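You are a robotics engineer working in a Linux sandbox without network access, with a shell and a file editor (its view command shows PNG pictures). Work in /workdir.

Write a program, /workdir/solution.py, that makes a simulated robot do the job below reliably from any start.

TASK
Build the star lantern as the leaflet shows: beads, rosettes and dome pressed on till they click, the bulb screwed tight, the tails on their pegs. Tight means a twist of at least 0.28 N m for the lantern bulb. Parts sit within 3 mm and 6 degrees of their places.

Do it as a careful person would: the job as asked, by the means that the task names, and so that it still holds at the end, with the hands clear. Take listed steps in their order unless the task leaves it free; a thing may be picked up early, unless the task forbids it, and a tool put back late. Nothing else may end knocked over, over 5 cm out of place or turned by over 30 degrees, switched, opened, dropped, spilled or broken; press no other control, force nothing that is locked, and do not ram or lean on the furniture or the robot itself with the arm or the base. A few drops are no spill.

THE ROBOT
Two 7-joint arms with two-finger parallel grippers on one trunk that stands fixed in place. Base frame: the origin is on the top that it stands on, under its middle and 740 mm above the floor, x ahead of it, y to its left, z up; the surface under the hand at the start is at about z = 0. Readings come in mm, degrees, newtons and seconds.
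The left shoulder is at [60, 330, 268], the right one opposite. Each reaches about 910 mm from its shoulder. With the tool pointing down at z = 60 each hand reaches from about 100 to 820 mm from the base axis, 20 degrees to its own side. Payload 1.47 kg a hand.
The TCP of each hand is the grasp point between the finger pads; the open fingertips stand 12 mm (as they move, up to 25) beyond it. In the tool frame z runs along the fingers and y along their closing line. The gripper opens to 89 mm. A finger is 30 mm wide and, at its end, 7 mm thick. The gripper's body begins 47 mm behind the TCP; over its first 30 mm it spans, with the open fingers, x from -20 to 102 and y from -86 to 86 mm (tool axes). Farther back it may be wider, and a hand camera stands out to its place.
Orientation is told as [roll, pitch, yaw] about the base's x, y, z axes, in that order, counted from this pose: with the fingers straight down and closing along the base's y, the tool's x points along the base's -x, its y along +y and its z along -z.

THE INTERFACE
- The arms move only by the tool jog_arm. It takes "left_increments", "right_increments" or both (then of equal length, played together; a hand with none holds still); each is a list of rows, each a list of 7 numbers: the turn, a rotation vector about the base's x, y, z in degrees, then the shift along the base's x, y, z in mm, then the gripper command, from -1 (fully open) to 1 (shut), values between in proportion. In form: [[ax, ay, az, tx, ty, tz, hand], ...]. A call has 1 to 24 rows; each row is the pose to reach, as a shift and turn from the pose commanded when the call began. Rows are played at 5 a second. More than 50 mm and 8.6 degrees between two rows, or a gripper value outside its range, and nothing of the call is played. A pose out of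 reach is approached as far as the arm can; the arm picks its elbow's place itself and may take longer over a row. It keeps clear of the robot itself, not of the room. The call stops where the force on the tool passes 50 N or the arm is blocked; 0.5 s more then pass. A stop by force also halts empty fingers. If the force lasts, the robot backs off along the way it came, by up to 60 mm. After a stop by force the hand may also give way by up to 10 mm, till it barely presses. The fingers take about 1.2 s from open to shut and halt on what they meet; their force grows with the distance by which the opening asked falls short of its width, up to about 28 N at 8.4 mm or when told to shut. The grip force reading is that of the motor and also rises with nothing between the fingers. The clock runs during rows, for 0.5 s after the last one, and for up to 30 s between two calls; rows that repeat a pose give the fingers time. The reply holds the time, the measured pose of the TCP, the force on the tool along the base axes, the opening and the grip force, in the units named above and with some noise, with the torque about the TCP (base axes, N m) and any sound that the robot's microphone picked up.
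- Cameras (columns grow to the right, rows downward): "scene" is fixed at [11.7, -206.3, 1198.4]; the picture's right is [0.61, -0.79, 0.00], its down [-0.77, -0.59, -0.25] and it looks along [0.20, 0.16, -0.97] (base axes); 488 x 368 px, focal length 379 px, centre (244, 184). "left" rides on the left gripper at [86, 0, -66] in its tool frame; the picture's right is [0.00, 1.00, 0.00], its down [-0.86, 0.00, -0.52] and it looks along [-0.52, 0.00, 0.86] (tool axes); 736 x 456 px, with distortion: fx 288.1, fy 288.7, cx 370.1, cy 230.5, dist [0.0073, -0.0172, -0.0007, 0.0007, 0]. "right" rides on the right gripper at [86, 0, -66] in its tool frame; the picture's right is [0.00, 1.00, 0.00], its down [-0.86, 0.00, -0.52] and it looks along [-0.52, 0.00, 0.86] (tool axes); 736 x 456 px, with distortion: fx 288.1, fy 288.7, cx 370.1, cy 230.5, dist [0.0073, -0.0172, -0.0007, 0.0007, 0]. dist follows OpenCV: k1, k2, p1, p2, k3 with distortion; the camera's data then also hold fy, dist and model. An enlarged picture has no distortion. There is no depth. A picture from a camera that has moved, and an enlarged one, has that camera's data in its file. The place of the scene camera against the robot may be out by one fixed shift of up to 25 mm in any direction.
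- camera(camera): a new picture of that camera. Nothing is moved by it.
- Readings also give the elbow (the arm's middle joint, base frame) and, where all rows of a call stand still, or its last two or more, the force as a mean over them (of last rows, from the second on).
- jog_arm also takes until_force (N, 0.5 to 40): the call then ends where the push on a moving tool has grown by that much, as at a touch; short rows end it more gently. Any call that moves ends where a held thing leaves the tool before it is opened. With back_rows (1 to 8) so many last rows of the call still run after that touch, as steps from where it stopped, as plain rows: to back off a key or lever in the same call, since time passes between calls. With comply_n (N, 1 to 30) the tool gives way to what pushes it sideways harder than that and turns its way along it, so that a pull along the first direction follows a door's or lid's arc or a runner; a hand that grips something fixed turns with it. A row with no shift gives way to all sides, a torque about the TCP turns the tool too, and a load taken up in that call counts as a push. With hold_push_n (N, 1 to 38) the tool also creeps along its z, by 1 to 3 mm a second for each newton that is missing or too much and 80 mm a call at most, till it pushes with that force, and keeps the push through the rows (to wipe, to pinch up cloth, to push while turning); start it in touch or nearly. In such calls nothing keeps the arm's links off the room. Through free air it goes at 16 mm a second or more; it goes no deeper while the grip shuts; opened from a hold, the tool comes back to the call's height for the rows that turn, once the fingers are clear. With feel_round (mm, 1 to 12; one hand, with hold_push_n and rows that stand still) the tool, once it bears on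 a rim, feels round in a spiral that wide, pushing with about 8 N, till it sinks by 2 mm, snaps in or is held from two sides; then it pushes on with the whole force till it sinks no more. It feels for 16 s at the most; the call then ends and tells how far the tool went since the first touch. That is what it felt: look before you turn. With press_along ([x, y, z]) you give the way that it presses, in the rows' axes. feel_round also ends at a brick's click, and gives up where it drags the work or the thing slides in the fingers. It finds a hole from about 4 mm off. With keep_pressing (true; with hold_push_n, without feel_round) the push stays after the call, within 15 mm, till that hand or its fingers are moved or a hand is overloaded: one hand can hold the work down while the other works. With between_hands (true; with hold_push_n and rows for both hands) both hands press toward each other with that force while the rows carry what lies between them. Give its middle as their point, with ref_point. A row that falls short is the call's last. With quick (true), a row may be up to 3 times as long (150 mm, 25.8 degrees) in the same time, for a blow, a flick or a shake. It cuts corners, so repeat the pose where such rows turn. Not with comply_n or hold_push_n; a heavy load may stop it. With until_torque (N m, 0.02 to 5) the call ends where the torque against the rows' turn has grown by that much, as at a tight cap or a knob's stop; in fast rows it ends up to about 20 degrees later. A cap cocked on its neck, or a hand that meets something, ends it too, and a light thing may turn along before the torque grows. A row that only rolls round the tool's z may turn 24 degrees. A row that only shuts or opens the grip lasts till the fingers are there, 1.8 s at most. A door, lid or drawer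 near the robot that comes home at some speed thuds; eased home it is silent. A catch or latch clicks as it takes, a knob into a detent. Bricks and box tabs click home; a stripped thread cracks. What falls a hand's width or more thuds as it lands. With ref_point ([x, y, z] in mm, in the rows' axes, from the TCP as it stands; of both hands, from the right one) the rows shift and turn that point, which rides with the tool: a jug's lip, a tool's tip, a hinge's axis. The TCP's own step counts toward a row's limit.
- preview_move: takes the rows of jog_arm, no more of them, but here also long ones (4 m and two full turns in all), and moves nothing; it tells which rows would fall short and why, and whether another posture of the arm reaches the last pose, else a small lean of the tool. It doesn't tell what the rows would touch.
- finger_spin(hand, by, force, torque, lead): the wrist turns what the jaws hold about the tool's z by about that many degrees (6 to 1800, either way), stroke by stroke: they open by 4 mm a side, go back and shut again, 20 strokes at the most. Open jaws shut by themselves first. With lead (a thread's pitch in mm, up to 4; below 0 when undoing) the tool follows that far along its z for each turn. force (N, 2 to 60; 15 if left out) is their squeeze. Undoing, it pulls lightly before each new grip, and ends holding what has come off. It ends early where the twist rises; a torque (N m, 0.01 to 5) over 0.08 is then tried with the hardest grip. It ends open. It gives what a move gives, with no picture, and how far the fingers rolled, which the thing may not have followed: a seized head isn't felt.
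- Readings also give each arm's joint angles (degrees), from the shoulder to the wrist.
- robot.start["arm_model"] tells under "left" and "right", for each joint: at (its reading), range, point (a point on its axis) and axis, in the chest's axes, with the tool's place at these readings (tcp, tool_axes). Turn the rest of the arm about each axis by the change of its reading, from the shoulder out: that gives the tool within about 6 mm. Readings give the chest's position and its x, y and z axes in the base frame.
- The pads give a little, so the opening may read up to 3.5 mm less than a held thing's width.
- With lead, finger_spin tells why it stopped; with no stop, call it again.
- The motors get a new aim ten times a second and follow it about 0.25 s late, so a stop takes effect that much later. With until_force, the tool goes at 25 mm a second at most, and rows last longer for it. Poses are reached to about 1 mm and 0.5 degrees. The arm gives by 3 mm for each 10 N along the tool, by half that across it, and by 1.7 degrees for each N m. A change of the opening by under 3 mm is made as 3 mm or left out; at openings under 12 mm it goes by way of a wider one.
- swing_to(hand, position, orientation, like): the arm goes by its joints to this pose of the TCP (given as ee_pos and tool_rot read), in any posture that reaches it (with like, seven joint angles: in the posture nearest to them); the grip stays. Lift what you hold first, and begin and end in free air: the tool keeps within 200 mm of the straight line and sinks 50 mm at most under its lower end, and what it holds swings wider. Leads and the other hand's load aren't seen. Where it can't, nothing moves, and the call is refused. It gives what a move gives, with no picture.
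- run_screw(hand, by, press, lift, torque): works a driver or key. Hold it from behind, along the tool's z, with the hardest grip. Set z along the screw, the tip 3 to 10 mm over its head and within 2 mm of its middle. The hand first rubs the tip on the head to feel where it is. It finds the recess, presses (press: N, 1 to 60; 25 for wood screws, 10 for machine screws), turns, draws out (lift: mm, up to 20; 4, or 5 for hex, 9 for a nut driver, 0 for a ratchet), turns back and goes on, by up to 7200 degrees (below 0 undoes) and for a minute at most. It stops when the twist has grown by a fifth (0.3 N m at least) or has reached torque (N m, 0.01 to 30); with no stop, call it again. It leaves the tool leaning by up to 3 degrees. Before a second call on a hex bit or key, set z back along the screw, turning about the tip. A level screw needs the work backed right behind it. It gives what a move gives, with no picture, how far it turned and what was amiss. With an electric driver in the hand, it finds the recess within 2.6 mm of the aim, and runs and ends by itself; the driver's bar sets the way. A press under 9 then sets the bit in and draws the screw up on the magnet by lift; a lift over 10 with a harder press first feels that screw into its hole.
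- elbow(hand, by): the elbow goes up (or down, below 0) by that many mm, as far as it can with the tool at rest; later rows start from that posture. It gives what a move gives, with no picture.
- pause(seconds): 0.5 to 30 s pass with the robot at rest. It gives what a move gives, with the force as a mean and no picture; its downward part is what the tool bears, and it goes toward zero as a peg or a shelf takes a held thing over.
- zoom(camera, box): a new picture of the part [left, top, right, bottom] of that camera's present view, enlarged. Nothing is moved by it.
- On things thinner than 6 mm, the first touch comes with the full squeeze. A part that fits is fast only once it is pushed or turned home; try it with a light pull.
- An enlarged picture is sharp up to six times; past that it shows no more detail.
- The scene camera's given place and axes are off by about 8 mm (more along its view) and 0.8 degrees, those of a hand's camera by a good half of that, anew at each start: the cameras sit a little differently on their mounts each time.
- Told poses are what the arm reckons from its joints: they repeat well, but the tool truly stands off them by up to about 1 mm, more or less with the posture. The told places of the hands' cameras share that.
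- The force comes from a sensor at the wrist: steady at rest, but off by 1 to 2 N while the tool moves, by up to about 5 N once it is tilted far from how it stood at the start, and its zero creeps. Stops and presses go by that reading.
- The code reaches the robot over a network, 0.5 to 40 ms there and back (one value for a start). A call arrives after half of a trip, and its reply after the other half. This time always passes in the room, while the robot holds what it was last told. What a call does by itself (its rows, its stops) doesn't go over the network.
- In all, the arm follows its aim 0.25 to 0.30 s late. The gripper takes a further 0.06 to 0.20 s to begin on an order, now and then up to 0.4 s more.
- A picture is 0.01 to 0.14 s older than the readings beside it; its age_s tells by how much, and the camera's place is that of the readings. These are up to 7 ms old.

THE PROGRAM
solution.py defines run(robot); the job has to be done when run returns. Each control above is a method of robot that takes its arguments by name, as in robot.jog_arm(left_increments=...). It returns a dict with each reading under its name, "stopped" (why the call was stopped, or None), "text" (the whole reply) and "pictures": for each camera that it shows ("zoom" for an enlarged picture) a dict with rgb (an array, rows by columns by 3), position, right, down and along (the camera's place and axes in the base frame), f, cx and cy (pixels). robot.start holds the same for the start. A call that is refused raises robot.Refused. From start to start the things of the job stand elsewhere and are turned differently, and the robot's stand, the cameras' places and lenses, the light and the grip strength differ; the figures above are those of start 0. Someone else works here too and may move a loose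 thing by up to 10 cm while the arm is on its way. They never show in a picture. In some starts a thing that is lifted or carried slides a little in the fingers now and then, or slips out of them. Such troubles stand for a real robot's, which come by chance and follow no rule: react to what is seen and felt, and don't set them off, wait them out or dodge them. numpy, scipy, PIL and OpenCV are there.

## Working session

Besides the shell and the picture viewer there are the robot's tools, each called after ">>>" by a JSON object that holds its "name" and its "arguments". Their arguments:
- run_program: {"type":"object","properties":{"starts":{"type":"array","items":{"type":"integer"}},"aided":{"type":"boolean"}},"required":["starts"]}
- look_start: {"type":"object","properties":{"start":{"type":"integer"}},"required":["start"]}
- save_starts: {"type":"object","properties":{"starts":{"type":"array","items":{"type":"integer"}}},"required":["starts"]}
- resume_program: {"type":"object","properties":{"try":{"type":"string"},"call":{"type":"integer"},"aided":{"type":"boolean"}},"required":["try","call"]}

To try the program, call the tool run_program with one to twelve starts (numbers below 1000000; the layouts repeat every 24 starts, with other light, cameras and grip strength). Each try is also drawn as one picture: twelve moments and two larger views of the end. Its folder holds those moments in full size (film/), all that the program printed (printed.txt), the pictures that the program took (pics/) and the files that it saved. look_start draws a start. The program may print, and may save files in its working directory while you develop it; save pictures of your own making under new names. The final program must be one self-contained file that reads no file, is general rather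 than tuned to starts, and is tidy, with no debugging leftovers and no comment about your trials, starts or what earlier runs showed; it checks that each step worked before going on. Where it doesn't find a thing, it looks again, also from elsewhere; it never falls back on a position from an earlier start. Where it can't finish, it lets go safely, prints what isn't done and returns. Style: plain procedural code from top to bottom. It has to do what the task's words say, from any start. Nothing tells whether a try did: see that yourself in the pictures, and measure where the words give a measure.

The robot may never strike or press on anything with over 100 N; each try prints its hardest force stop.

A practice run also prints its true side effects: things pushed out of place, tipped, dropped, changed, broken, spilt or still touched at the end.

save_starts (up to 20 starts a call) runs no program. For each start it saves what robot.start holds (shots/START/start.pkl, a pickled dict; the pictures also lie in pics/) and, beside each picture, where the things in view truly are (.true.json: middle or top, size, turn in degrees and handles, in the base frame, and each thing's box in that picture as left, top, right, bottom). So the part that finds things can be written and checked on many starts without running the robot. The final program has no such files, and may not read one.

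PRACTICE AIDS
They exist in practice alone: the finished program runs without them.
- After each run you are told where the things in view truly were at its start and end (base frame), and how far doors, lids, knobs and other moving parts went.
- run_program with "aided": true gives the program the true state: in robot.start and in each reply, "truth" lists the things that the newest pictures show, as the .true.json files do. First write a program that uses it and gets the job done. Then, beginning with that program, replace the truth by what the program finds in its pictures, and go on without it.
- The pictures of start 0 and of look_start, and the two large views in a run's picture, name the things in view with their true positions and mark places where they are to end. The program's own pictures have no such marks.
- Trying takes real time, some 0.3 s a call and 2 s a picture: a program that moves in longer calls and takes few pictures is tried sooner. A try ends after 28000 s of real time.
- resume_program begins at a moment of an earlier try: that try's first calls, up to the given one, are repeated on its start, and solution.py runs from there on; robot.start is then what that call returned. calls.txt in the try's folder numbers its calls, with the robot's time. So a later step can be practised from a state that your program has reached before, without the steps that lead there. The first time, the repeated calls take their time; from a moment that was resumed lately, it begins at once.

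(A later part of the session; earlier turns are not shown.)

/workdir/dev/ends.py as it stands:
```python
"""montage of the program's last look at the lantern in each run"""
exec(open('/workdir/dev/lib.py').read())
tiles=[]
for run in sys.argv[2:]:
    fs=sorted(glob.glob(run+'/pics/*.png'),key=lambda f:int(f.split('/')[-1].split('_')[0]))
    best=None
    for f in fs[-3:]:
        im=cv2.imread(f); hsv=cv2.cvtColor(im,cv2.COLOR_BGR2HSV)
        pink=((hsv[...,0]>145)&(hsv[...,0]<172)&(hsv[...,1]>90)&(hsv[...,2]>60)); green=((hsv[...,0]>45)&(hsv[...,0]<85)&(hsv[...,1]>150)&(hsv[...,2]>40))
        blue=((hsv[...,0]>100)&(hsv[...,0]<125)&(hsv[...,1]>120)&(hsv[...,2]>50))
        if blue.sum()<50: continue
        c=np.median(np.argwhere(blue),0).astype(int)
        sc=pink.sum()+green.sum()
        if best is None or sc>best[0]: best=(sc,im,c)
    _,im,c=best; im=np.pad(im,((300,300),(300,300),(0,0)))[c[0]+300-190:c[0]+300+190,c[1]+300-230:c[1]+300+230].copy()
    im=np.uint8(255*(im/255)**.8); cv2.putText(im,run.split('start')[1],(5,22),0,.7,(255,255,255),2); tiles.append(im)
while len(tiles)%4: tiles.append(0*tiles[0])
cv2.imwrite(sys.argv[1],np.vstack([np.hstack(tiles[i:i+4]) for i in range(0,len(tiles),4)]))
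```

>>> {"name": "run_program", "arguments": {"starts": [48000,48001,48002,48003,48004,48005,48006,48007]}}

```text
start 48000: the program ran to its end; ended at 956 s after 458 calls; force stops 0; side effects: none; picture: runs/050_start48000/film.png
truly, at the start (base frame, mm): lantern frame middle [292.0, -186.0, 21.0], turned -176.0 degrees; red star point middle [293.0, 285.0, 10.0], turned 176.0 degrees; red star point middle [165.0, 95.0, 10.0], turned -32.0 degrees; red star point middle [163.0, 252.0, 10.0], turned 74.0 degrees; red star point middle [186.0, 392.0, 10.0], turned -111.0 degrees; red star point middle [346.0, 34.0, 10.0], turned 43.0 degrees; blue collar middle [422.0, 202.0, 9.0], turned -9.0 degrees; pink lantern tail middle [555.0, 305.0, 7.0], turned -52.0 degrees; pink lantern tail middle [424.0, 336.0, 7.0], turned 166.0 degrees; yellow bead middle [470.0, -463.0, 9.0], turned -60.0 degrees; green rosette middle [176.0, -474.0, 9.0], turned -47.0 degrees; yellow bead middle [315.0, -455.0, 9.0], turned 168.0 degrees; green rosette middle [300.0, -387.0, 9.0], turned 127.0 degrees; yellow bead middle [246.0, -375.0, 9.0], turned 176.0 degrees; green rosette middle [117.0, -491.0, 9.0], turned -170.0 degrees; yellow bead middle [213.0, -550.0, 9.0], turned -78.0 degrees
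truly, at the end (base frame, mm): lantern frame middle [294.0, -190.0, 21.0], turned -176.0 degrees; red star point middle [243.0, -134.0, 16.0], turned 130.0 degrees; red star point middle [370.0, -211.0, 16.0], turned -13.0 degrees; red star point middle [221.0, -223.0, 16.0], turned -158.0 degrees; red star point middle [300.0, -271.0, 16.0], turned -86.0 degrees; red star point middle [335.0, -126.0, 16.0], turned 58.0 degrees; blue collar middle [294.0, -194.0, 23.0], turned -65.0 degrees; pink lantern tail middle [202.0, -34.0, 11.0], turned 95.0 degrees; pink lantern tail middle [361.0, -21.0, 11.0], turned 95.0 degrees; yellow bead middle [227.0, -115.0, 23.0], turned 56.0 degrees; green rosette middle [384.0, -157.0, 15.0], turned -23.0 degrees; yellow bead middle [302.0, -296.0, 23.0], turned -115.0 degrees; green rosette middle [287.0, -97.0, 15.0], turned 176.0 degrees; yellow bead middle [199.0, -232.0, 23.0], turned -147.0 degrees; green rosette middle [243.0, -276.0, 15.0], turned -96.0 degrees; yellow bead middle [394.0, -218.0, 23.0], turned -32.0 degrees
The lantern is built.

start 48001: the program ran to its end; ended at 884 s after 429 calls; force stops 0; side effects: none; picture: runs/050_start48001/film.png
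truly, at the start (base frame, mm): lantern frame middle [377.0, -106.0, 21.0], turned -88.0 degrees; red star point middle [522.0, 389.0, 10.0], turned 84.0 degrees; red star point middle [246.0, 129.0, 10.0], turned -10.0 degrees; red star point middle [642.0, 236.0, 10.0], turned -3.0 degrees; red star point middle [236.0, 444.0, 10.0], turned -113.0 degrees; red star point middle [268.0, 283.0, 10.0], turned -59.0 degrees; blue collar middle [412.0, 277.0, 9.0], turned -90.0 degrees; pink lantern tail middle [442.0, 151.0, 7.0], turned -89.0 degrees; pink lantern tail middle [392.0, 481.0, 7.0], turned 136.0 degrees; yellow bead middle [466.0, -298.0, 9.0], turned -3.0 degrees; green rosette middle [181.0, -192.0, 9.0], turned -74.0 degrees; yellow bead middle [545.0, -287.0, 9.0], turned 72.0 degrees; green rosette middle [252.0, -306.0, 9.0], turned -160.0 degrees; yellow bead middle [155.0, -296.0, 9.0], turned -22.0 degrees; green rosette middle [506.0, -383.0, 9.0], turned 170.0 degrees; yellow bead middle [287.0, -440.0, 9.0], turned 44.0 degrees
truly, at the end (base frame, mm): lantern frame middle [376.0, -109.0, 21.0], turned -90.0 degrees; red star point middle [458.0, -109.0, 16.0], turned 0.0 degrees; red star point middle [405.0, -184.0, 16.0], turned -72.0 degrees; red star point middle [404.0, -34.0, 16.0], turned 73.0 degrees; red star point middle [316.0, -63.0, 16.0], turned 144.0 degrees; red star point middle [317.0, -156.0, 16.0], turned -144.0 degrees; blue collar middle [380.0, -109.0, 23.0], turned -135.0 degrees; pink lantern tail middle [213.0, -29.0, 11.0], turned 180.0 degrees; pink lantern tail middle [214.0, -190.0, 11.0], turned -180.0 degrees; yellow bead middle [297.0, -170.0, 23.0], turned 18.0 degrees; green rosette middle [349.0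, -17.0, 15.0], turned -11.0 degrees; yellow bead middle [296.0, -49.0, 23.0], turned 155.0 degrees; green rosette middle [283.0, -109.0, 15.0], turned -70.0 degrees; yellow bead middle [483.0, -108.0, 23.0], turned -110.0 degrees; green rosette middle [458.0, -51.0, 15.0], turned 147.0 degrees; green rosette middle [350.0, -201.0, 15.0], turned 128.0 degrees
The lantern is built.

start 48002: the program ran to its end; ended at 875 s after 411 calls; force stops 0; side effects: none; picture: runs/050_start48002/film.png
truly, at the start (base frame, mm): lantern frame middle [284.0, -192.0, 21.0], turned 173.0 degrees; red star point middle [384.0, 79.0, 10.0], turned -112.0 degrees; red star point middle [200.0, 43.0, 10.0], turned 173.0 degrees; red star point middle [501.0, 171.0, 10.0], turned -87.0 degrees; blue collar middle [372.0, 376.0, 9.0], turned 86.0 degrees; pink lantern tail middle [402.0, 219.0, 7.0], turned -47.0 degrees; pink lantern tail middle [545.0, 332.0, 7.0], turned -178.0 degrees; yellow bead middle [544.0, -481.0, 9.0], turned -164.0 degrees; green rosette middle [88.0, -485.0, 9.0], turned 179.0 degrees; yellow bead middle [264.0, -416.0, 9.0], turned 165.0 degrees; green rosette middle [321.0, -430.0, 9.0], turned -24.0 degrees; yellow bead middle [486.0, -183.0, 9.0], turned -94.0 degrees; green rosette middle [129.0, -542.0, 9.0], turned -177.0 degrees; yellow bead middle [335.0, -378.0, 9.0], turned -80.0 degrees; green rosette middle [480.0, -282.0, 9.0], turned 151.0 degrees; yellow bead middle [516.0, -541.0, 9.0], turned -49.0 degrees
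truly, at the end (base frame, mm): lantern frame middle [284.0, -195.0, 21.0], turned 171.0 degrees; red star point middle [338.0, -142.0, 16.0], turned 45.0 degrees; red star point middle [272.0, -276.0, 16.0], turned -98.0 degrees; red star point middle [247.0, -129.0, 16.0], turned 117.0 degrees; red star point middle [206.0, -211.0, 16.0], turned -171.0 degrees; red star point middle [354.0, -234.0, 16.0], turned -27.0 degrees; blue collar middle [284.0, -199.0, 23.0], turned 2.0 degrees; pink lantern tail middle [230.0, -22.0, 11.0], turned 82.0 degrees; pink lantern tail middle [387.0, -45.0, 11.0], turned 83.0 degrees; yellow bead middle [356.0, -125.0, 23.0], turned -99.0 degrees; green rosette middle [216.0, -267.0, 15.0], turned -120.0 degrees; yellow bead middle [182.0, -215.0, 23.0], turned -156.0 degrees; green rosette middle [298.0, -102.0, 15.0], turned 14.0 degrees; yellow bead middle [376.0, -244.0, 23.0], turned -179.0 degrees; green rosette middle [197.0, -155.0, 15.0], turned -55.0 degrees; yellow bead middle [268.0, -300.0, 23.0], turned 90.0 degrees
The lantern is built.

start 48003: the program ran to its end; ended at 1028 s after 512 calls; force stops 0; side effects: none; picture: runs/050_start48003/film.png
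truly, at the start (base frame, mm): lantern frame middle [359.0, -225.0, 21.0], turned -90.0 degrees; red star point middle [147.0, -90.0, 10.0], turned -46.0 degrees; red star point middle [226.0, 77.0, 10.0], turned -2.0 degrees; red star point middle [389.0, 178.0, 10.0], turned -36.0 degrees; red star point middle [225.0, 344.0, 10.0], turned 68.0 degrees; red star point middle [521.0, 146.0, 10.0], turned -99.0 degrees; blue collar middle [396.0, 49.0, 9.0], turned -94.0 degrees; pink lantern tail middle [545.0, 287.0, 7.0], turned -149.0 degrees; pink lantern tail middle [392.0, 352.0, 7.0], turned -81.0 degrees; yellow bead middle [194.0, -433.0, 9.0], turned 66.0 degrees; green rosette middle [461.0, -515.0, 9.0], turned 72.0 degrees; yellow bead middle [157.0, -272.0, 9.0], turned 85.0 degrees; green rosette middle [334.0, -489.0, 9.0], turned -105.0 degrees; yellow bead middle [249.0, -432.0, 9.0], turned -27.0 degrees; green rosette middle [586.0, -501.0, 9.0], turned -83.0 degrees; yellow bead middle [210.0, -515.0, 9.0], turned 79.0 degrees
truly, at the end (base frame, mm): lantern frame middle [366.0, -224.0, 21.0], turned -92.0 degrees; red star point middle [303.0, -268.0, 16.0], turned -146.0 degrees; red star point middle [447.0, -227.0, 16.0], turned -2.0 degrees; red star point middle [395.0, -150.0, 16.0], turned 70.0 degrees; red star point middle [390.0, -299.0, 16.0], turned -74.0 degrees; red star point middle [307.0, -176.0, 16.0], turned 142.0 degrees; blue collar middle [369.0, -224.0, 23.0], turned -126.0 degrees; pink lantern tail middle [206.0, -138.0, 11.0], turned 178.0 degrees; pink lantern tail middle [200.0, -299.0, 11.0], turned 179.0 degrees; yellow bead middle [283.0, -282.0, 23.0], turned 142.0 degrees; green rosette middle [342.0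, -131.0, 15.0], turned 149.0 degrees; yellow bead middle [288.0, -161.0, 23.0], turned 150.0 degrees; green rosette middle [272.0, -221.0, 15.0], turned -17.0 degrees; yellow bead middle [397.0, -323.0, 23.0], turned -73.0 degrees; green rosette middle [449.0, -170.0, 15.0], turned -96.0 degrees; yellow bead middle [404.0, -128.0, 23.0], turned -166.0 degrees
A point has slipped out of the fingers.
The lantern is built.

start 48004: the program ran to its end; ended at 938 s after 441 calls; force stops 0; side effects: none; picture: runs/050_start48004/film.png
truly, at the start (base frame, mm): lantern frame middle [359.0, -225.0, 21.0], turned -90.0 degrees; red star point middle [259.0, 85.0, 10.0], turned 4.0 degrees; red star point middle [189.0, 193.0, 10.0], turned -160.0 degrees; red star point middle [422.0, -1.0, 10.0], turned -40.0 degrees; red star point middle [218.0, 381.0, 10.0], turned -144.0 degrees; red star point middle [552.0, 152.0, 10.0], turned -4.0 degrees; blue collar middle [378.0, 128.0, 9.0], turned -178.0 degrees; pink lantern tail middle [520.0, 231.0, 7.0], turned 173.0 degrees; pink lantern tail middle [498.0, 344.0, 7.0], turned -65.0 degrees; yellow bead middle [506.0, -469.0, 9.0], turned 95.0 degrees; green rosette middle [280.0, -499.0, 9.0], turned 155.0 degrees; yellow bead middle [370.0, -559.0, 9.0], turned -86.0 degrees; green rosette middle [218.0, -543.0, 9.0], turned 62.0 degrees; yellow bead middle [330.0, -485.0, 9.0], turned 174.0 degrees; green rosette middle [356.0, -620.0, 9.0], turned 73.0 degrees; yellow bead middle [533.0, -556.0, 9.0], turned -36.0 degrees
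truly, at the end (base frame, mm): lantern frame middle [368.0, -218.0, 21.0], turned -90.0 degrees; red star point middle [449.0, -218.0, 16.0], turned 0.0 degrees; red star point middle [308.0, -264.0, 16.0], turned -144.0 degrees; red star point middle [308.0, -172.0, 16.0], turned 144.0 degrees; red star point middle [395.0, -293.0, 16.0], turned -72.0 degrees; blue collar middle [371.0, -219.0, 23.0], turned 136.0 degrees; pink lantern tail middle [206.0, -136.0, 11.0], turned 179.0 degrees; pink lantern tail middle [205.0, -298.0, 11.0], turned 180.0 degrees; green rosette middle [450.0, -161.0, 15.0], turned 176.0 degrees; yellow bead middle [288.0, -278.0, 23.0], turned -49.0 degrees; green rosette middle [341.0, -310.0, 15.0], turned 73.0 degrees; yellow bead middle [402.0, -316.0, 23.0], turned 83.0 degrees; green rosette middle [274.0, -217.0, 15.0], turned -166.0 degrees; yellow bead middle [474.0, -219.0, 23.0], turned -4.0 degrees; green rosette middle [342.0, -126.0, 15.0], turned -138.0 degrees; yellow bead middle [288.0, -157.0, 23.0], turned -82.0 degrees
The lantern is built.

start 48005: the program ran to its end; ended at 966 s after 452 calls; force stops 0; side effects: none; picture: runs/050_start48005/film.png
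truly, at the start (base frame, mm): lantern frame middle [269.0, 244.0, 21.0], turned 93.0 degrees; red star point middle [312.0, 489.0, 10.0], turned 169.0 degrees; red star point middle [116.0, 584.0, 10.0], turned 161.0 degrees; red star point middle [181.0, 473.0, 10.0], turned -83.0 degrees; red star point middle [112.0, 719.0, 10.0], turned 20.0 degrees; red star point middle [475.0, 445.0, 10.0], turned -179.0 degrees; blue collar middle [513.0, 593.0, 9.0], turned -50.0 degrees; pink lantern tail middle [307.0, 628.0, 7.0], turned 66.0 degrees; pink lantern tail middle [404.0, 759.0, 7.0], turned -71.0 degrees; yellow bead middle [236.0, 60.0, 9.0], turned -131.0 degrees; green rosette middle [162.0, -13.0, 9.0], turned -117.0 degrees; yellow bead middle [524.0, 5.0, 9.0], turned 83.0 degrees; green rosette middle [461.0, -130.0, 9.0], turned 59.0 degrees; yellow bead middle [487.0, 186.0, 9.0], turned 79.0 degrees; green rosette middle [298.0, -152.0, 9.0], turned -113.0 degrees; yellow bead middle [480.0, -181.0, 9.0], turned -179.0 degrees
truly, at the end (base frame, mm): lantern frame middle [301.0, 232.0, 21.0], turned 96.0 degrees; red star point middle [281.0, 154.0, 16.0], turned -102.0 degrees; red star point middle [366.0, 192.0, 16.0], turned -30.0 degrees; red star point middle [266.0, 303.0, 16.0], turned 114.0 degrees; red star point middle [356.0, 284.0, 16.0], turned 42.0 degrees; red star point middle [220.0, 223.0, 16.0], turned -174.0 degrees; blue collar middle [298.0, 232.0, 23.0], turned -104.0 degrees; pink lantern tail middle [455.0, 329.0, 11.0], turned 5.0 degrees; pink lantern tail middle [471.0, 170.0, 11.0], turned 6.0 degrees; yellow bead middle [387.0, 180.0, 23.0], turned -68.0 degrees; green rosette middle [318.0, 326.0, 15.0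], turned -23.0 degrees; yellow bead middle [374.0, 300.0, 23.0], turned -134.0 degrees; green rosette middle [337.0, 143.0, 15.0], turned 83.0 degrees; yellow bead middle [256.0, 325.0, 23.0], turned 150.0 degrees; green rosette middle [394.0, 241.0, 15.0], turned -107.0 degrees; yellow bead middle [195.0, 221.0, 23.0], turned 97.0 degrees
The lantern is built.

start 48006: the program ran to its end; ended at 1091 s after 532 calls; force stops 0; side effects: none; picture: runs/050_start48006/film.png
truly, at the start (base frame, mm): lantern frame middle [359.0, -125.0, 21.0], turned -90.0 degrees; red star point middle [266.0, 150.0, 10.0], turned -176.0 degrees; red star point middle [148.0, 163.0, 10.0], turned -78.0 degrees; red star point middle [175.0, 301.0, 10.0], turned 28.0 degrees; red star point middle [249.0, 442.0, 10.0], turned 26.0 degrees; red star point middle [428.0, 92.0, 10.0], turned 29.0 degrees; blue collar middle [413.0, 242.0, 9.0], turned -90.0 degrees; pink lantern tail middle [551.0, 312.0, 7.0], turned -112.0 degrees; pink lantern tail middle [302.0, 284.0, 7.0], turned -69.0 degrees; yellow bead middle [505.0, -338.0, 9.0], turned -15.0 degrees; green rosette middle [152.0, -504.0, 9.0], turned 107.0 degrees; yellow bead middle [672.0, -354.0, 9.0], turned 109.0 degrees; green rosette middle [608.0, -315.0, 9.0], turned -132.0 degrees; yellow bead middle [144.0, -203.0, 9.0], turned -115.0 degrees; green rosette middle [344.0, -302.0, 9.0], turned -107.0 degrees; yellow bead middle [476.0, -294.0, 9.0], turned -148.0 degrees
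truly, at the end (base frame, mm): lantern frame middle [357.0, -127.0, 21.0], turned -91.0 degrees; red star point middle [298.0, -80.0, 16.0], turned 143.0 degrees; red star point middle [297.0, -172.0, 16.0], turned -145.0 degrees; red star point middle [387.0, -53.0, 16.0], turned 71.0 degrees; red star point middle [384.0, -203.0, 16.0], turned -73.0 degrees; red star point middle [439.0, -129.0, 16.0], turned -1.0 degrees; blue collar middle [361.0, -128.0, 23.0], turned -137.0 degrees; pink lantern tail middle [196.0, -45.0, 11.0], turned 179.0 degrees; pink lantern tail middle [193.0, -204.0, 11.0], turned 178.0 degrees; yellow bead middle [279.0, -65.0, 23.0], turned -21.0 degrees; green rosette middle [440.0, -72.0, 15.0], turned -158.0 degrees; yellow bead middle [276.0, -186.0, 23.0], turned 142.0 degrees; green rosette middle [329.0, -219.0, 15.0], turned -90.0 degrees; yellow bead middle [464.0, -130.0, 23.0], turned 4.0 degrees; green rosette middle [438.0, -186.0, 15.0], turned -129.0 degrees; yellow bead middle [390.0, -226.0, 23.0], turned 151.0 degrees
A point has slipped out of the fingers.
A collar has slipped out of the fingers.
The lantern is built.

start 48007: the program ran to its end; ended at 890 s after 431 calls; force stops 0; side effects: none; picture: runs/050_start48007/film.png
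truly, at the start (base frame, mm): lantern frame middle [359.0, -125.0, 21.0], turned -90.0 degrees; red star point middle [226.0, 97.0, 10.0], turned -17.0 degrees; red star point middle [200.0, 265.0, 10.0], turned 29.0 degrees; red star point middle [308.0, 418.0, 10.0], turned 148.0 degrees; red star point middle [585.0, 251.0, 10.0], turned -119.0 degrees; red star point middle [363.0, 122.0, 10.0], turned -87.0 degrees; blue collar middle [413.0, 266.0, 9.0], turned -87.0 degrees; pink lantern tail middle [466.0, 423.0, 7.0], turned -10.0 degrees; yellow bead middle [560.0, -325.0, 9.0], turned -134.0 degrees; green rosette middle [625.0, -364.0, 9.0], turned 73.0 degrees; yellow bead middle [340.0, -525.0, 9.0], turned 82.0 degrees; green rosette middle [326.0, -467.0, 9.0], turned 41.0 degrees; yellow bead middle [276.0, -383.0, 9.0], turned 166.0 degrees; green rosette middle [162.0, -26.0, 9.0], turned -87.0 degrees; yellow bead middle [218.0, -326.0, 9.0], turned 25.0 degrees; green rosette middle [496.0, -411.0, 9.0], turned 138.0 degrees
truly, at the end (base frame, mm): lantern frame middle [359.0, -128.0, 21.0], turned -92.0 degrees; red star point middle [384.0, -204.0, 16.0], turned -74.0 degrees; red star point middle [441.0, -132.0, 16.0], turned -2.0 degrees; red star point middle [390.0, -54.0, 16.0], turned 70.0 degrees; red star point middle [301.0, -80.0, 16.0], turned 142.0 degrees; red star point middle [297.0, -171.0, 16.0], turned -146.0 degrees; blue collar middle [363.0, -128.0, 23.0], turned -134.0 degrees; pink lantern tail middle [193.0, -202.0, 11.0], turned 178.0 degrees; pink lantern tail middle [199.0, -41.0, 11.0], turned 178.0 degrees; yellow bead middle [390.0, -227.0, 23.0], turned -105.0 degrees; green rosette middle [443.0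, -74.0, 15.0], turned 121.0 degrees; yellow bead middle [465.0, -132.0, 23.0], turned 155.0 degrees; green rosette middle [329.0, -219.0, 15.0], turned 81.0 degrees; yellow bead middle [277.0, -185.0, 23.0], turned -146.0 degrees; green rosette middle [265.0, -124.0, 15.0], turned -104.0 degrees; yellow bead middle [281.0, -64.0, 23.0], turned -14.0 degrees
The lantern is built.
```

```bash
cd /workdir && python3 - <<'E'
import cv2,glob,numpy as np
fs=sorted(glob.glob('/workdir/runs/050_*/film.png'))
im=cv2.imread(fs[0]); print(im.shape)
E
python3 dev/ends.py pics/ends050.png runs/050_*
```

```text
(1000, 1280, 3)
```

View /workdir/pics/ends050.png

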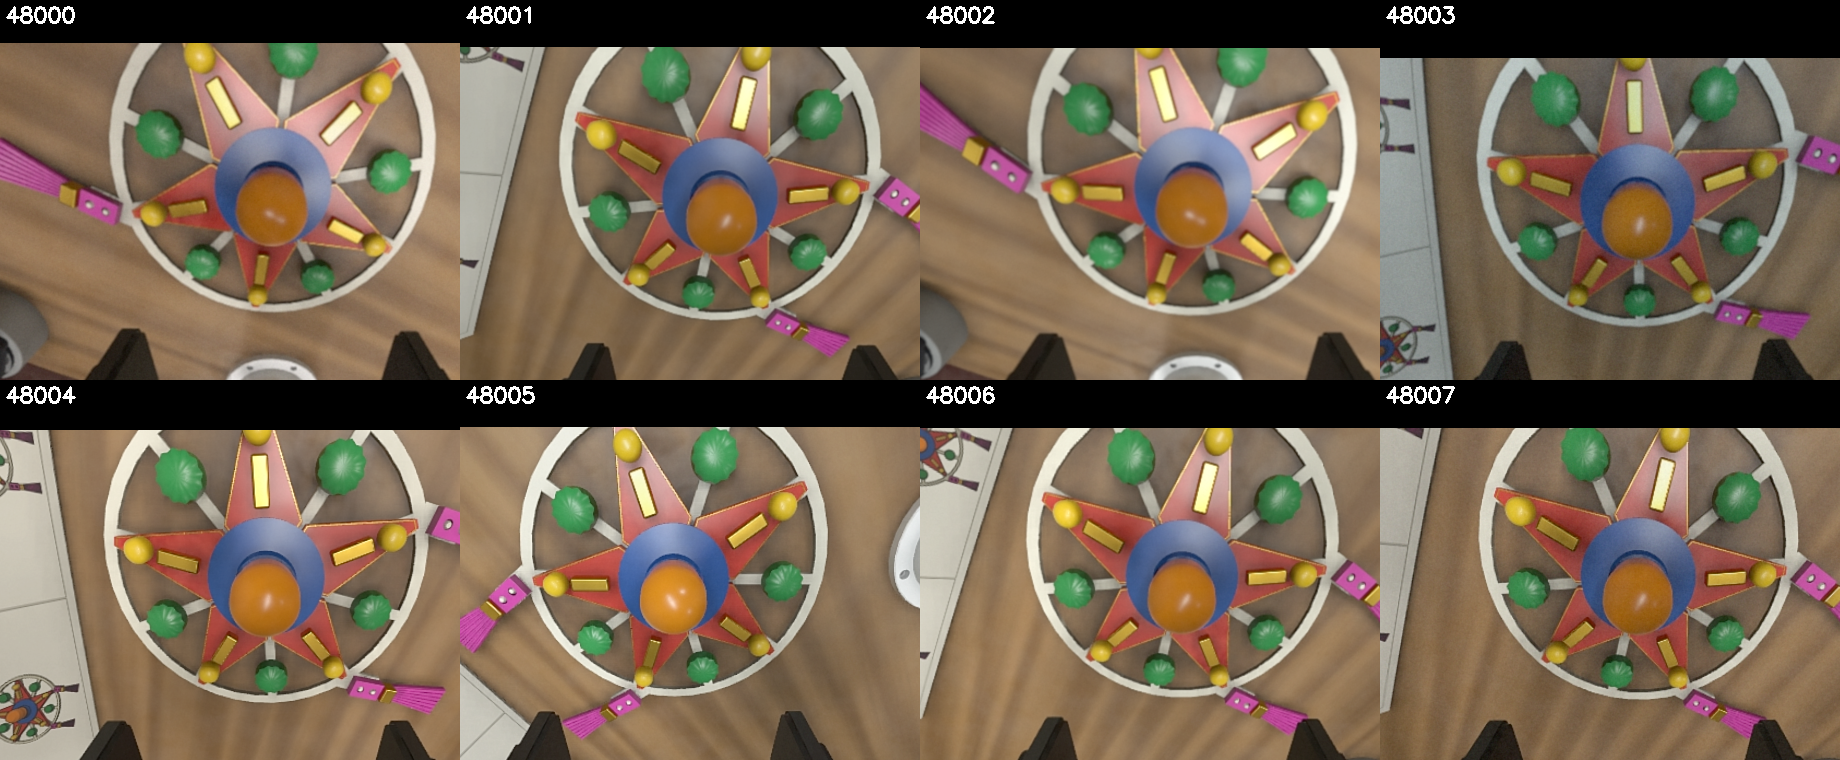

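View /workdir/runs/050_start48006/film.png

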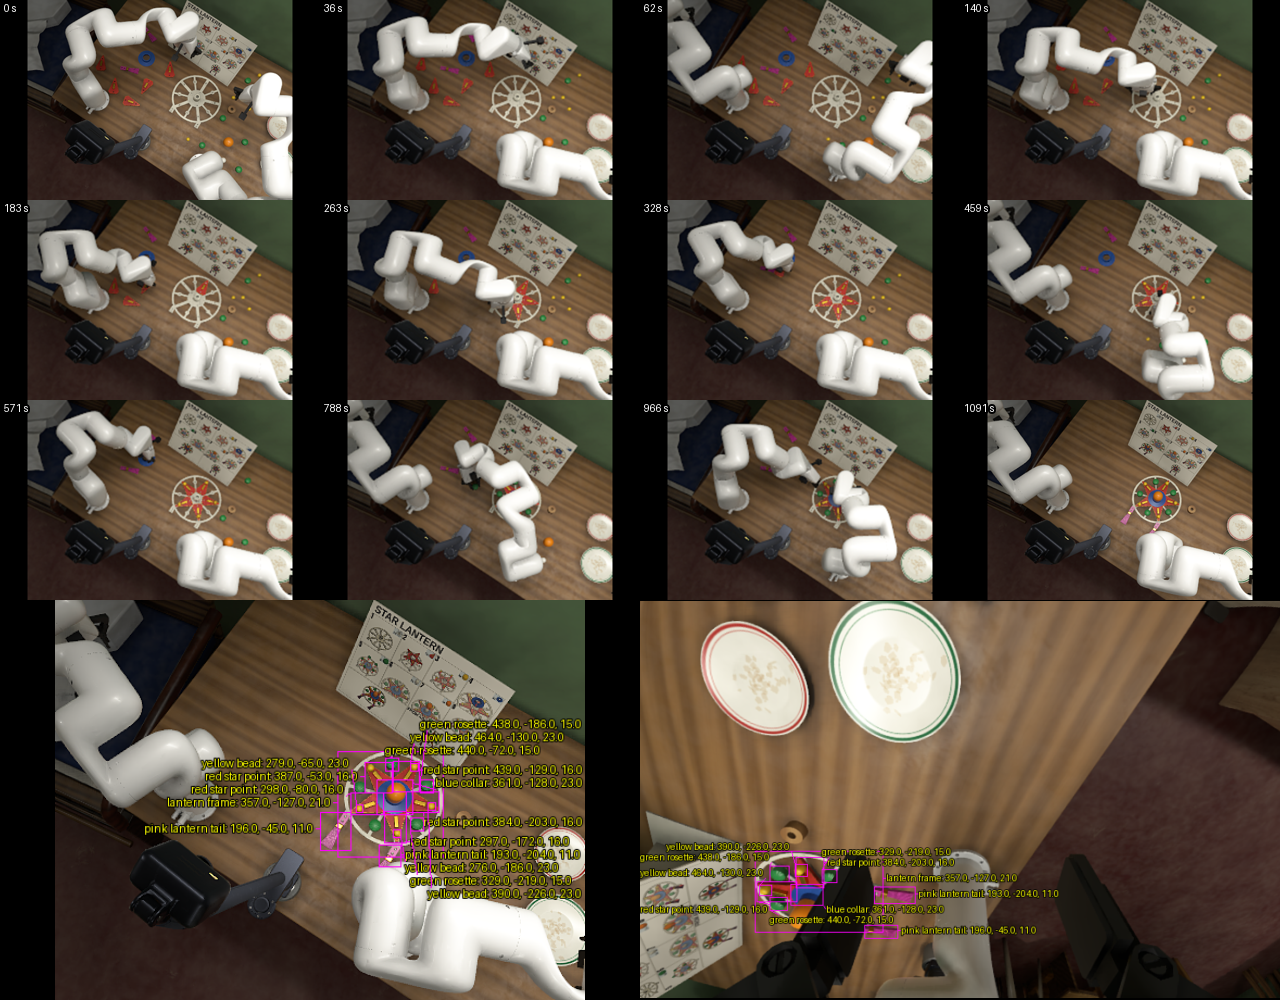

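>>> {"name": "run_program", "arguments": {"starts": [48008,48009,48010,48011,48012,48013,48014,48021]}}

```text
start 48008: the program ran to its end; ended at 925 s after 446 calls; force stops 0; side effects: none; picture: runs/051_start48008/film.png
truly, at the start (base frame, mm): lantern frame middle [382.0, 381.0, 21.0], turned -88.0 degrees; red star point middle [110.0, 908.0, 10.0], turned 15.0 degrees; red star point middle [199.0, 734.0, 10.0], turned -75.0 degrees; red star point middle [104.0, 556.0, 10.0], turned 171.0 degrees; red star point middle [632.0, 849.0, 10.0], turned 28.0 degrees; red star point middle [440.0, 644.0, 10.0], turned 92.0 degrees; blue collar middle [388.0, 787.0, 9.0], turned 34.0 degrees; pink lantern tail middle [524.0, 775.0, 7.0], turned -91.0 degrees; pink lantern tail middle [286.0, 935.0, 7.0], turned -140.0 degrees; yellow bead middle [574.0, 171.0, 9.0], turned 37.0 degrees; green rosette middle [221.0, 129.0, 9.0], turned -112.0 degrees; yellow bead middle [401.0, 123.0, 9.0], turned 148.0 degrees; green rosette middle [341.0, 25.0, 9.0], turned -54.0 degrees; yellow bead middle [238.0, -25.0, 9.0], turned 117.0 degrees; green rosette middle [301.0, 142.0, 9.0], turned 77.0 degrees; yellow bead middle [562.0, 38.0, 9.0], turned -65.0 degrees
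truly, at the end (base frame, mm): lantern frame middle [379.0, 380.0, 21.0], turned -88.0 degrees; red star point middle [404.0, 455.0, 16.0], turned 74.0 degrees; red star point middle [321.0, 332.0, 16.0], turned -142.0 degrees; red star point middle [317.0, 424.0, 16.0], turned 147.0 degrees; red star point middle [410.0, 307.0, 16.0], turned -70.0 degrees; red star point middle [461.0, 383.0, 16.0], turned 2.0 degrees; blue collar middle [383.0, 380.0, 23.0], turned -23.0 degrees; pink lantern tail middle [214.0, 454.0, 11.0], turned -177.0 degrees; pink lantern tail middle [220.0, 294.0, 11.0], turned -178.0 degrees; yellow bead middle [297.0, 437.0, 23.0], turned 110.0 degrees; green rosette middle [356.0, 287.0, 15.0], turned -57.0 degrees; yellow bead middle [411.0, 479.0, 23.0], turned -123.0 degrees; green rosette middle [459.0, 440.0, 15.0], turned 92.0 degrees; yellow bead middle [302.0, 316.0, 23.0], turned -143.0 degrees; green rosette middle [286.0, 376.0, 15.0], turned -131.0 degrees; yellow bead middle [486.0, 384.0, 23.0], turned -33.0 degrees
The lantern is built.

start 48009: the program ran to its end; ended at 951 s after 453 calls; force stops 0; side effects: none; picture: runs/051_start48009/film.png
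truly, at the start (base frame, mm): lantern frame middle [283.0, -220.0, 21.0], turned -180.0 degrees; red star point middle [291.0, 50.0, 10.0], turned 171.0 degrees; red star point middle [305.0, 352.0, 10.0], turned -153.0 degrees; red star point middle [421.0, 31.0, 10.0], turned 110.0 degrees; blue collar middle [313.0, 226.0, 9.0], turned 73.0 degrees; pink lantern tail middle [539.0, 200.0, 7.0], turned -57.0 degrees; pink lantern tail middle [528.0, 341.0, 7.0], turned 24.0 degrees; yellow bead middle [486.0, -386.0, 9.0], turned 57.0 degrees; green rosette middle [172.0, -602.0, 9.0], turned 160.0 degrees; yellow bead middle [476.0, -436.0, 9.0], turned 12.0 degrees; green rosette middle [463.0, -521.0, 9.0], turned -49.0 degrees; yellow bead middle [636.0, -417.0, 9.0], turned 69.0 degrees; green rosette middle [162.0, -400.0, 9.0], turned -166.0 degrees; yellow bead middle [359.0, -525.0, 9.0], turned 22.0 degrees; green rosette middle [298.0, -523.0, 9.0], turned 107.0 degrees; yellow bead middle [616.0, -461.0, 9.0], turned 14.0 degrees
truly, at the end (base frame, mm): lantern frame middle [283.0, -221.0, 21.0], turned 177.0 degrees; red star point middle [279.0, -303.0, 16.0], turned -93.0 degrees; red star point middle [240.0, -159.0, 16.0], turned 123.0 degrees; red star point middle [208.0, -246.0, 16.0], turned -165.0 degrees; red star point middle [357.0, -253.0, 16.0], turned -21.0 degrees; red star point middle [332.0, -163.0, 16.0], turned 51.0 degrees; blue collar middle [283.0, -224.0, 23.0], turned 40.0 degrees; pink lantern tail middle [371.0, -62.0, 11.0], turned 87.0 degrees; pink lantern tail middle [211.0, -56.0, 11.0], turned 88.0 degrees; yellow bead middle [380.0, -261.0, 23.0], turned -21.0 degrees; green rosette middle [377.0, -199.0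, 15.0], turned -49.0 degrees; yellow bead middle [226.0, -139.0, 23.0], turned 152.0 degrees; green rosette middle [337.0, -306.0, 15.0], turned -16.0 degrees; yellow bead middle [184.0, -252.0, 23.0], turned 174.0 degrees; green rosette middle [223.0, -301.0, 15.0], turned -144.0 degrees; yellow bead middle [347.0, -144.0, 23.0], turned 103.0 degrees
The lantern is built.

start 48010: the program ran to its end; ended at 997 s after 475 calls; force stops 0; side effects: none; picture: runs/051_start48010/film.png
truly, at the start (base frame, mm): lantern frame middle [359.0, -125.0, 21.0], turned -90.0 degrees; red star point middle [295.0, 81.0, 10.0], turned 84.0 degrees; red star point middle [183.0, 126.0, 10.0], turned 123.0 degrees; red star point middle [427.0, 269.0, 10.0], turned 27.0 degrees; red star point middle [227.0, 402.0, 10.0], turned 173.0 degrees; red star point middle [417.0, 127.0, 10.0], turned -12.0 degrees; blue collar middle [638.0, 254.0, 9.0], turned -118.0 degrees; pink lantern tail middle [399.0, 494.0, 7.0], turned 6.0 degrees; pink lantern tail middle [536.0, 378.0, 7.0], turned -87.0 degrees; yellow bead middle [460.0, 56.0, 9.0], turned -124.0 degrees; green rosette middle [335.0, -441.0, 9.0], turned -13.0 degrees; yellow bead middle [103.0, -128.0, 9.0], turned 69.0 degrees; green rosette middle [197.0, -506.0, 9.0], turned 65.0 degrees; yellow bead middle [498.0, -465.0, 9.0], turned -131.0 degrees; green rosette middle [263.0, -370.0, 9.0], turned -138.0 degrees; yellow bead middle [335.0, -308.0, 9.0], turned -28.0 degrees
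truly, at the end (base frame, mm): lantern frame middle [357.0, -128.0, 21.0], turned -92.0 degrees; red star point middle [439.0, -130.0, 16.0], turned -2.0 degrees; red star point middle [299.0, -81.0, 16.0], turned 142.0 degrees; red star point middle [296.0, -173.0, 16.0], turned -146.0 degrees; red star point middle [382.0, -203.0, 16.0], turned -74.0 degrees; blue collar middle [360.0, -128.0, 23.0], turned -179.0 degrees; pink lantern tail middle [196.0, -43.0, 11.0], turned 179.0 degrees; pink lantern tail middle [192.0, -204.0, 11.0], turned 178.0 degrees; green rosette middle [333.0, -35.0, 15.0], turned 48.0 degrees; yellow bead middle [390.0, -227.0, 23.0], turned -76.0 degrees; green rosette middle [440.0, -73.0, 15.0], turned 54.0 degrees; yellow bead middle [463.0, -131.0, 23.0], turned 138.0 degrees; green rosette middle [263.0, -126.0, 15.0], turned -65.0 degrees; yellow bead middle [275.0, -187.0, 23.0], turned 4.0 degrees; green rosette middle [437.0, -187.0, 15.0], turned -70.0 degrees; yellow bead middle [279.0, -66.0, 23.0], turned -112.0 degrees
A tail has slipped out of the fingers.
The lantern is built.

start 48011: the program ran to its end; ended at 891 s after 419 calls; force stops 0; side effects: none; picture: runs/051_start48011/film.png
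truly, at the start (base frame, mm): lantern frame middle [358.0, -124.0, 21.0], turned -92.0 degrees; red star point middle [543.0, 272.0, 10.0], turned -62.0 degrees; red star point middle [283.0, 149.0, 10.0], turned 169.0 degrees; red star point middle [263.0, 298.0, 10.0], turned -60.0 degrees; red star point middle [250.0, 478.0, 10.0], turned -46.0 degrees; red star point middle [406.0, 146.0, 10.0], turned -163.0 degrees; blue collar middle [112.0, 48.0, 9.0], turned -85.0 degrees; pink lantern tail middle [504.0, 398.0, 7.0], turned -4.0 degrees; pink lantern tail middle [499.0, 511.0, 7.0], turned -169.0 degrees; yellow bead middle [344.0, -457.0, 9.0], turned -7.0 degrees; green rosette middle [381.0, -386.0, 9.0], turned -140.0 degrees; yellow bead middle [249.0, -309.0, 9.0], turned -144.0 degrees; green rosette middle [534.0, -449.0, 9.0], turned -60.0 degrees; yellow bead middle [306.0, -425.0, 9.0], turned -95.0 degrees; green rosette middle [483.0, -313.0, 9.0], turned 69.0 degrees; yellow bead middle [384.0, -439.0, 9.0], turned 108.0 degrees
truly, at the end (base frame, mm): lantern frame middle [357.0, -126.0, 21.0], turned -95.0 degrees; red star point middle [390.0, -54.0, 16.0], turned 67.0 degrees; red star point middle [301.0, -75.0, 16.0], turned 139.0 degrees; red star point middle [439.0, -132.0, 16.0], turned -5.0 degrees; red star point middle [379.0, -203.0, 16.0], turned -76.0 degrees; red star point middle [294.0, -167.0, 16.0], turned -148.0 degrees; blue collar middle [360.0, -126.0, 23.0], turned -120.0 degrees; pink lantern tail middle [189.0, -193.0, 11.0], turned 176.0 degrees; pink lantern tail middle [202.0, -32.0, 11.0], turned 175.0 degrees; yellow bead middle [385.0, -226.0, 23.0], turned 66.0 degrees; green rosette middle [434.0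, -189.0, 15.0], turned -106.0 degrees; yellow bead middle [463.0, -134.0, 23.0], turned 65.0 degrees; green rosette middle [324.0, -215.0, 15.0], turned -37.0 degrees; yellow bead middle [400.0, -31.0, 23.0], turned -2.0 degrees; green rosette middle [338.0, -32.0, 15.0], turned 114.0 degrees; yellow bead middle [283.0, -59.0, 23.0], turned 82.0 degrees
The lantern is built.

start 48012: the program ran to its end; ended at 1020 s after 486 calls; force stops 0; side effects: none; picture: runs/051_start48012/film.png
truly, at the start (base frame, mm): lantern frame middle [323.0, -226.0, 21.0], turned -90.0 degrees; red star point middle [104.0, 147.0, 10.0], turned -120.0 degrees; red star point middle [279.0, 341.0, 10.0], turned -116.0 degrees; red star point middle [396.0, 26.0, 10.0], turned 11.0 degrees; blue collar middle [498.0, 342.0, 9.0], turned -91.0 degrees; pink lantern tail middle [379.0, 165.0, 7.0], turned 55.0 degrees; pink lantern tail middle [533.0, 156.0, 7.0], turned 46.0 degrees; yellow bead middle [343.0, -405.0, 9.0], turned 99.0 degrees; green rosette middle [321.0, -630.0, 9.0], turned -51.0 degrees; yellow bead middle [618.0, -436.0, 9.0], turned 9.0 degrees; green rosette middle [378.0, -569.0, 9.0], turned 88.0 degrees; yellow bead middle [194.0, -547.0, 9.0], turned 171.0 degrees; green rosette middle [181.0, -413.0, 9.0], turned 62.0 degrees; yellow bead middle [521.0, -498.0, 9.0], turned -93.0 degrees; green rosette middle [261.0, -503.0, 9.0], turned -121.0 degrees; yellow bead middle [272.0, -440.0, 9.0], turned 115.0 degrees
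truly, at the end (base frame, mm): lantern frame middle [360.0, -211.0, 21.0], turned -92.0 degrees; red star point middle [386.0, -287.0, 16.0], turned -74.0 degrees; red star point middle [390.0, -137.0, 16.0], turned 70.0 degrees; red star point middle [299.0, -256.0, 16.0], turned -146.0 degrees; red star point middle [301.0, -163.0, 16.0], turned 142.0 degrees; red star point middle [443.0, -214.0, 16.0], turned -2.0 degrees; blue collar middle [364.0, -212.0, 23.0], turned -152.0 degrees; pink lantern tail middle [200.0, -126.0, 11.0], turned 178.0 degrees; pink lantern tail middle [195.0, -287.0, 11.0], turned 178.0 degrees; yellow bead middle [393.0, -310.0, 23.0], turned 104.0 degrees; green rosette middle [331.0, -303.0, 15.0], turned 50.0 degrees; yellow bead middle [279.0, -269.0, 23.0], turned 140.0 degrees; green rosette middle [336.0, -118.0, 15.0], turned 163.0 degrees; yellow bead middle [398.0, -114.0, 23.0], turned -74.0 degrees; green rosette middle [267.0, -208.0, 15.0], turned 165.0 degrees; yellow bead middle [466.0, -214.0, 23.0], turned -75.0 degrees
A tail has slipped out of the fingers.
A tail has slipped out of the fingers.
The lantern is built.

start 48013: the program ran to its end; ended at 1001 s after 478 calls; force stops 0; side effects: none; picture: runs/051_start48013/film.png
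truly, at the start (base frame, mm): lantern frame middle [378.0, -136.0, 21.0], turned -86.0 degrees; red star point middle [130.0, -34.0, 10.0], turned -133.0 degrees; red star point middle [154.0, 250.0, 10.0], turned 4.0 degrees; red star point middle [355.0, 353.0, 10.0], turned -112.0 degrees; red star point middle [228.0, 418.0, 10.0], turned 152.0 degrees; red star point middle [301.0, 228.0, 10.0], turned 166.0 degrees; blue collar middle [511.0, 328.0, 9.0], turned 167.0 degrees; pink lantern tail middle [474.0, 509.0, 7.0], turned 170.0 degrees; pink lantern tail middle [430.0, 443.0, 7.0], turned -180.0 degrees; yellow bead middle [482.0, -332.0, 9.0], turned -162.0 degrees; green rosette middle [463.0, -393.0, 9.0], turned -90.0 degrees; yellow bead middle [456.0, -442.0, 9.0], turned -22.0 degrees; green rosette middle [328.0, -328.0, 9.0], turned -146.0 degrees; yellow bead middle [174.0, -335.0, 9.0], turned 149.0 degrees; green rosette middle [264.0, -418.0, 9.0], turned -113.0 degrees; yellow bead middle [518.0, -377.0, 9.0], turned -153.0 degrees
truly, at the end (base frame, mm): lantern frame middle [378.0, -138.0, 21.0], turned -87.0 degrees; red star point middle [321.0, -187.0, 16.0], turned -141.0 degrees; red star point middle [460.0, -133.0, 16.0], turned 3.0 degrees; red star point middle [410.0, -211.0, 16.0], turned -69.0 degrees; red star point middle [315.0, -96.0, 16.0], turned 147.0 degrees; blue collar middle [381.0, -138.0, 23.0], turned 110.0 degrees; pink lantern tail middle [220.0, -228.0, 11.0], turned -177.0 degrees; pink lantern tail middle [211.0, -67.0, 11.0], turned -176.0 degrees; green rosette middle [346.0, -48.0, 15.0], turned -39.0 degrees; yellow bead middle [295.0, -82.0, 23.0], turned -55.0 degrees; green rosette middle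 [457.0, -77.0, 15.0], turned -106.0 degrees; yellow bead middle [484.0, -132.0, 23.0], turned 150.0 degrees; green rosette middle [357.0, -232.0, 15.0], turned -67.0 degrees; yellow bead middle [302.0, -203.0, 23.0], turned -113.0 degrees; green rosette middle [463.0, -191.0, 15.0], turned 117.0 degrees; yellow bead middle [419.0, -234.0, 23.0], turned 1.0 degrees
The lantern is built.

start 48014: the program ran to its end; ended at 958 s after 460 calls; force stops 0; side effects: none; picture: runs/051_start48014/film.png
truly, at the start (base frame, mm): lantern frame middle [365.0, -205.0, 21.0], turned -89.0 degrees; red star point middle [264.0, 56.0, 10.0], turned 144.0 degrees; red star point middle [229.0, 163.0, 10.0], turned -5.0 degrees; red star point middle [304.0, 261.0, 10.0], turned 1.0 degrees; red star point middle [52.0, 182.0, 10.0], turned 105.0 degrees; red star point middle [488.0, 39.0, 10.0], turned 105.0 degrees; blue collar middle [490.0, 172.0, 9.0], turned 166.0 degrees; pink lantern tail middle [437.0, 283.0, 7.0], turned 175.0 degrees; pink lantern tail middle [354.0, 376.0, 7.0], turned -28.0 degrees; yellow bead middle [250.0, -618.0, 9.0], turned -150.0 degrees; green rosette middle [628.0, -508.0, 9.0], turned 99.0 degrees; yellow bead middle [573.0, -490.0, 9.0], turned -146.0 degrees; green rosette middle [296.0, -384.0, 9.0], turned -106.0 degrees; yellow bead middle [426.0, -502.0, 9.0], turned -179.0 degrees; green rosette middle [137.0, -469.0, 9.0], turned 142.0 degrees; yellow bead middle [298.0, -472.0, 9.0], turned -140.0 degrees
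truly, at the end (base frame, mm): lantern frame middle [368.0, -207.0, 21.0], turned -90.0 degrees; red star point middle [307.0, -161.0, 16.0], turned 144.0 degrees; red star point middle [307.0, -253.0, 16.0], turned -145.0 degrees; red star point middle [396.0, -133.0, 16.0], turned 72.0 degrees; red star point middle [395.0, -282.0, 16.0], turned -72.0 degrees; red star point middle [449.0, -208.0, 16.0], turned 0.0 degrees; blue collar middle [371.0, -208.0, 23.0], turned 121.0 degrees; pink lantern tail middle [205.0, -127.0, 11.0], turned -180.0 degrees; pink lantern tail middle [204.0, -286.0, 11.0], turned 179.0 degrees; yellow bead middle [402.0, -306.0, 23.0], turned -161.0 degrees; green rosette middle [450.0, -151.0, 15.0], turned 88.0 degrees; yellow bead middle [474.0, -208.0, 23.0], turned -132.0 degrees; green rosette middle [274.0, -207.0, 15.0], turned -31.0 degrees; yellow bead middle [403.0, -110.0, 23.0], turned -73.0 degrees; green rosette middle [449.0, -265.0, 15.0], turned 166.0 degrees; yellow bead middle [288.0, -147.0, 23.0], turned -144.0 degrees
The lantern is built.

start 48021: the program ran to its end; ended at 935 s after 443 calls; force stops 0; side effects: none; picture: runs/051_start48021/film.png
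truly, at the start (base frame, mm): lantern frame middle [310.0, -118.0, 21.0], turned 178.0 degrees; red star point middle [307.0, 105.0, 10.0], turned -157.0 degrees; red star point middle [297.0, 227.0, 10.0], turned 10.0 degrees; red star point middle [279.0, 352.0, 10.0], turned -3.0 degrees; red star point middle [258.0, 507.0, 10.0], turned -179.0 degrees; red star point middle [421.0, 123.0, 10.0], turned 94.0 degrees; blue collar middle [423.0, 261.0, 9.0], turned -94.0 degrees; pink lantern tail middle [598.0, 383.0, 7.0], turned -49.0 degrees; pink lantern tail middle [457.0, 435.0, 7.0], turned 129.0 degrees; yellow bead middle [483.0, -195.0, 9.0], turned 82.0 degrees; green rosette middle [204.0, -306.0, 9.0], turned -155.0 degrees; yellow bead middle [324.0, -295.0, 9.0], turned -155.0 degrees; green rosette middle [415.0, -469.0, 9.0], turned -91.0 degrees; yellow bead middle [460.0, -292.0, 9.0], turned -135.0 degrees; green rosette middle [295.0, -489.0, 9.0], turned 46.0 degrees; yellow bead middle [137.0, -436.0, 9.0], turned -105.0 degrees
truly, at the end (base frame, mm): lantern frame middle [312.0, -123.0, 21.0], turned 177.0 degrees; red star point middle [236.0, -146.0, 16.0], turned -165.0 degrees; red star point middle [385.0, -155.0, 16.0], turned -21.0 degrees; red star point middle [307.0, -205.0, 16.0], turned -93.0 degrees; red star point middle [269.0, -60.0, 16.0], turned 123.0 degrees; red star point middle [361.0, -66.0, 16.0], turned 51.0 degrees; blue collar middle [311.0, -127.0, 23.0], turned -142.0 degrees; pink lantern tail middle [401.0, 35.0, 11.0], turned 86.0 degrees; pink lantern tail middle [241.0, 44.0, 11.0], turned 87.0 degrees; yellow bead middle [377.0, -47.0, 23.0], turned 122.0 degrees; green rosette middle [250.0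, -202.0, 15.0], turned -179.0 degrees; yellow bead middle [306.0, -229.0, 23.0], turned -159.0 degrees; green rosette middle [221.0, -91.0, 15.0], turned -6.0 degrees; yellow bead middle [408.0, -164.0, 23.0], turned -130.0 degrees; green rosette middle [317.0, -30.0, 15.0], turned 102.0 degrees; yellow bead middle [212.0, -153.0, 23.0], turned -58.0 degrees
The lantern is built.
```

```bash
cd /workdir && python3 dev/ends.py pics/ends051.png runs/051_* && python3 dev/episodes.py pics/epi051.png runs/050_* runs/051_* ; md5sum solution.py dev/final_043.py; grep -n "open(\|np.load\|pickle\|truth\|imread\|imwrite" solution.py | head; grep -n "^def tighten\|^def screw" -A32 solution.py | head -70
```

```text
runs/050_start48000 [(273, '543.2', 4, 3, 'Cjjjjjjs')] spins 2
runs/050_start48001 [] spins 2
runs/050_start48002 [] spins 2
runs/050_start48003 [(92, '199.3', 4, 3, 'Zjjjj'), (123, '248.9', 4, 3, 'Zjjjjjs')] spins 2
runs/050_start48004 [(87, '187.4', 4, 3, 'Cjjjjjj')] spins 2
runs/050_start48005 [(73, '156.0', 4, 3, 'Cjjjjjjs')] spins 2
runs/050_start48006 [(135, '287.1', 4, 3, 'Cjjjjjjjss'), (170, '345.6', 4, 3, 'Zjjjjjss'), (298, '583.9', 4, 3, 'Cjjjjjjjss')] spins 2
runs/050_start48007 [] spins 2
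runs/051_start48008 [(67, '150.1', 4, 3, 'Cjjjjjj')] spins 2
runs/051_start48009 [(380, '800.1', 4, 3, 'Cjs')] spins 2
runs/051_start48010 [(72, '157.9', 4, 3, 'Cjjjjjjss'), (436, '922.0', 4, 3, 'Cjjjjjjjss')] spins 2
runs/051_start48011 [] spins 2
runs/051_start48012 [(402, '851.3', 4, 3, 'Cjjjjjjjs'), (433, '910.3', 4, 3, 'Cjjjjjjjs')] spins 2
runs/051_start48013 [(89, '192.3', 4, 3, 'Cjjjjjjs')] spins 2
runs/051_start48014 [(212, '422.1', 4, 3, 'Cjjjjjj')] spins 2
runs/051_start48021 [(196, '410.1', 4, 3, 'Cjjjjjj')] spins 2
7667eb334412940096472d91dacb45fc  solution.py
7667eb334412940096472d91dacb45fc  dev/final_043.py
1556:def tighten_bulb(job):
1557-    """Screws the bulb tight with one hand while the other holds the frame. Returns whether it is tight."""
1558-    maps, points = height_maps(job), hand_points(40)
1559-    stances = [(hand, raised(job["frame"] @ SEATS["bulb"][0] @ grip_pose("bulb", turn, 0), 4))
1560-               for hand in SIDES for turn in turns_of("bulb")]
1561-    hand, H = min(stances, key=lambda stance: stance_cost(job, maps, stance[0], raised(stance[1], 40), points, 20)
1562-                  + arm_state(*stance)[1] / 200)
1563-    tight = False
1564-    if park(job, other(hand)) and go(job, hand, raised(H, 50), 42) and hold_frame(job, other(hand)):
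1565-        frame = measure_frame(job, photo(job, hand))
1566-        for attempt in range(0 if frame is None else 2):
1567-            H[:2, 3] = job["frame"][:2, 3]
1568-            if move(job, hand, [raised(H, 35), H], until_force=8):
1569-                break
1570-            if attempt:     # it went tight too early, so it is cocked: back it out and start again
1571-                command(job, "finger_spin", hand=hand, by=-300, force=28, lead=-3)
1572-            command(job, "finger_spin", hand=hand, by=1100, force=28, torque=0.36, lead=3)
1573-            stopped = "rose to the torque" in job["read"]["text"]
1574-            set_fingers(job, hand, 42)
1575-            move(job, hand, [raised(H, 50)])
1576-            tight = stopped and bulb_gap(job, hand) < 2.5
1577-            if tight or not stopped:
1578-                break
1579-        move(job, hand, [raised(H, 50)])
1580-    rise(job, other(hand), 30)
1581-    park(job, other(hand))
1582-    return tight
1583-
1584-
1585-# ---------------------------------------------------------------- making room round the lantern
1586-
1587-def best_shift(job, kind):
1588-    """The small shift of the lantern that makes this kind's seats easiest to get at, or None if none is needed."""
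```

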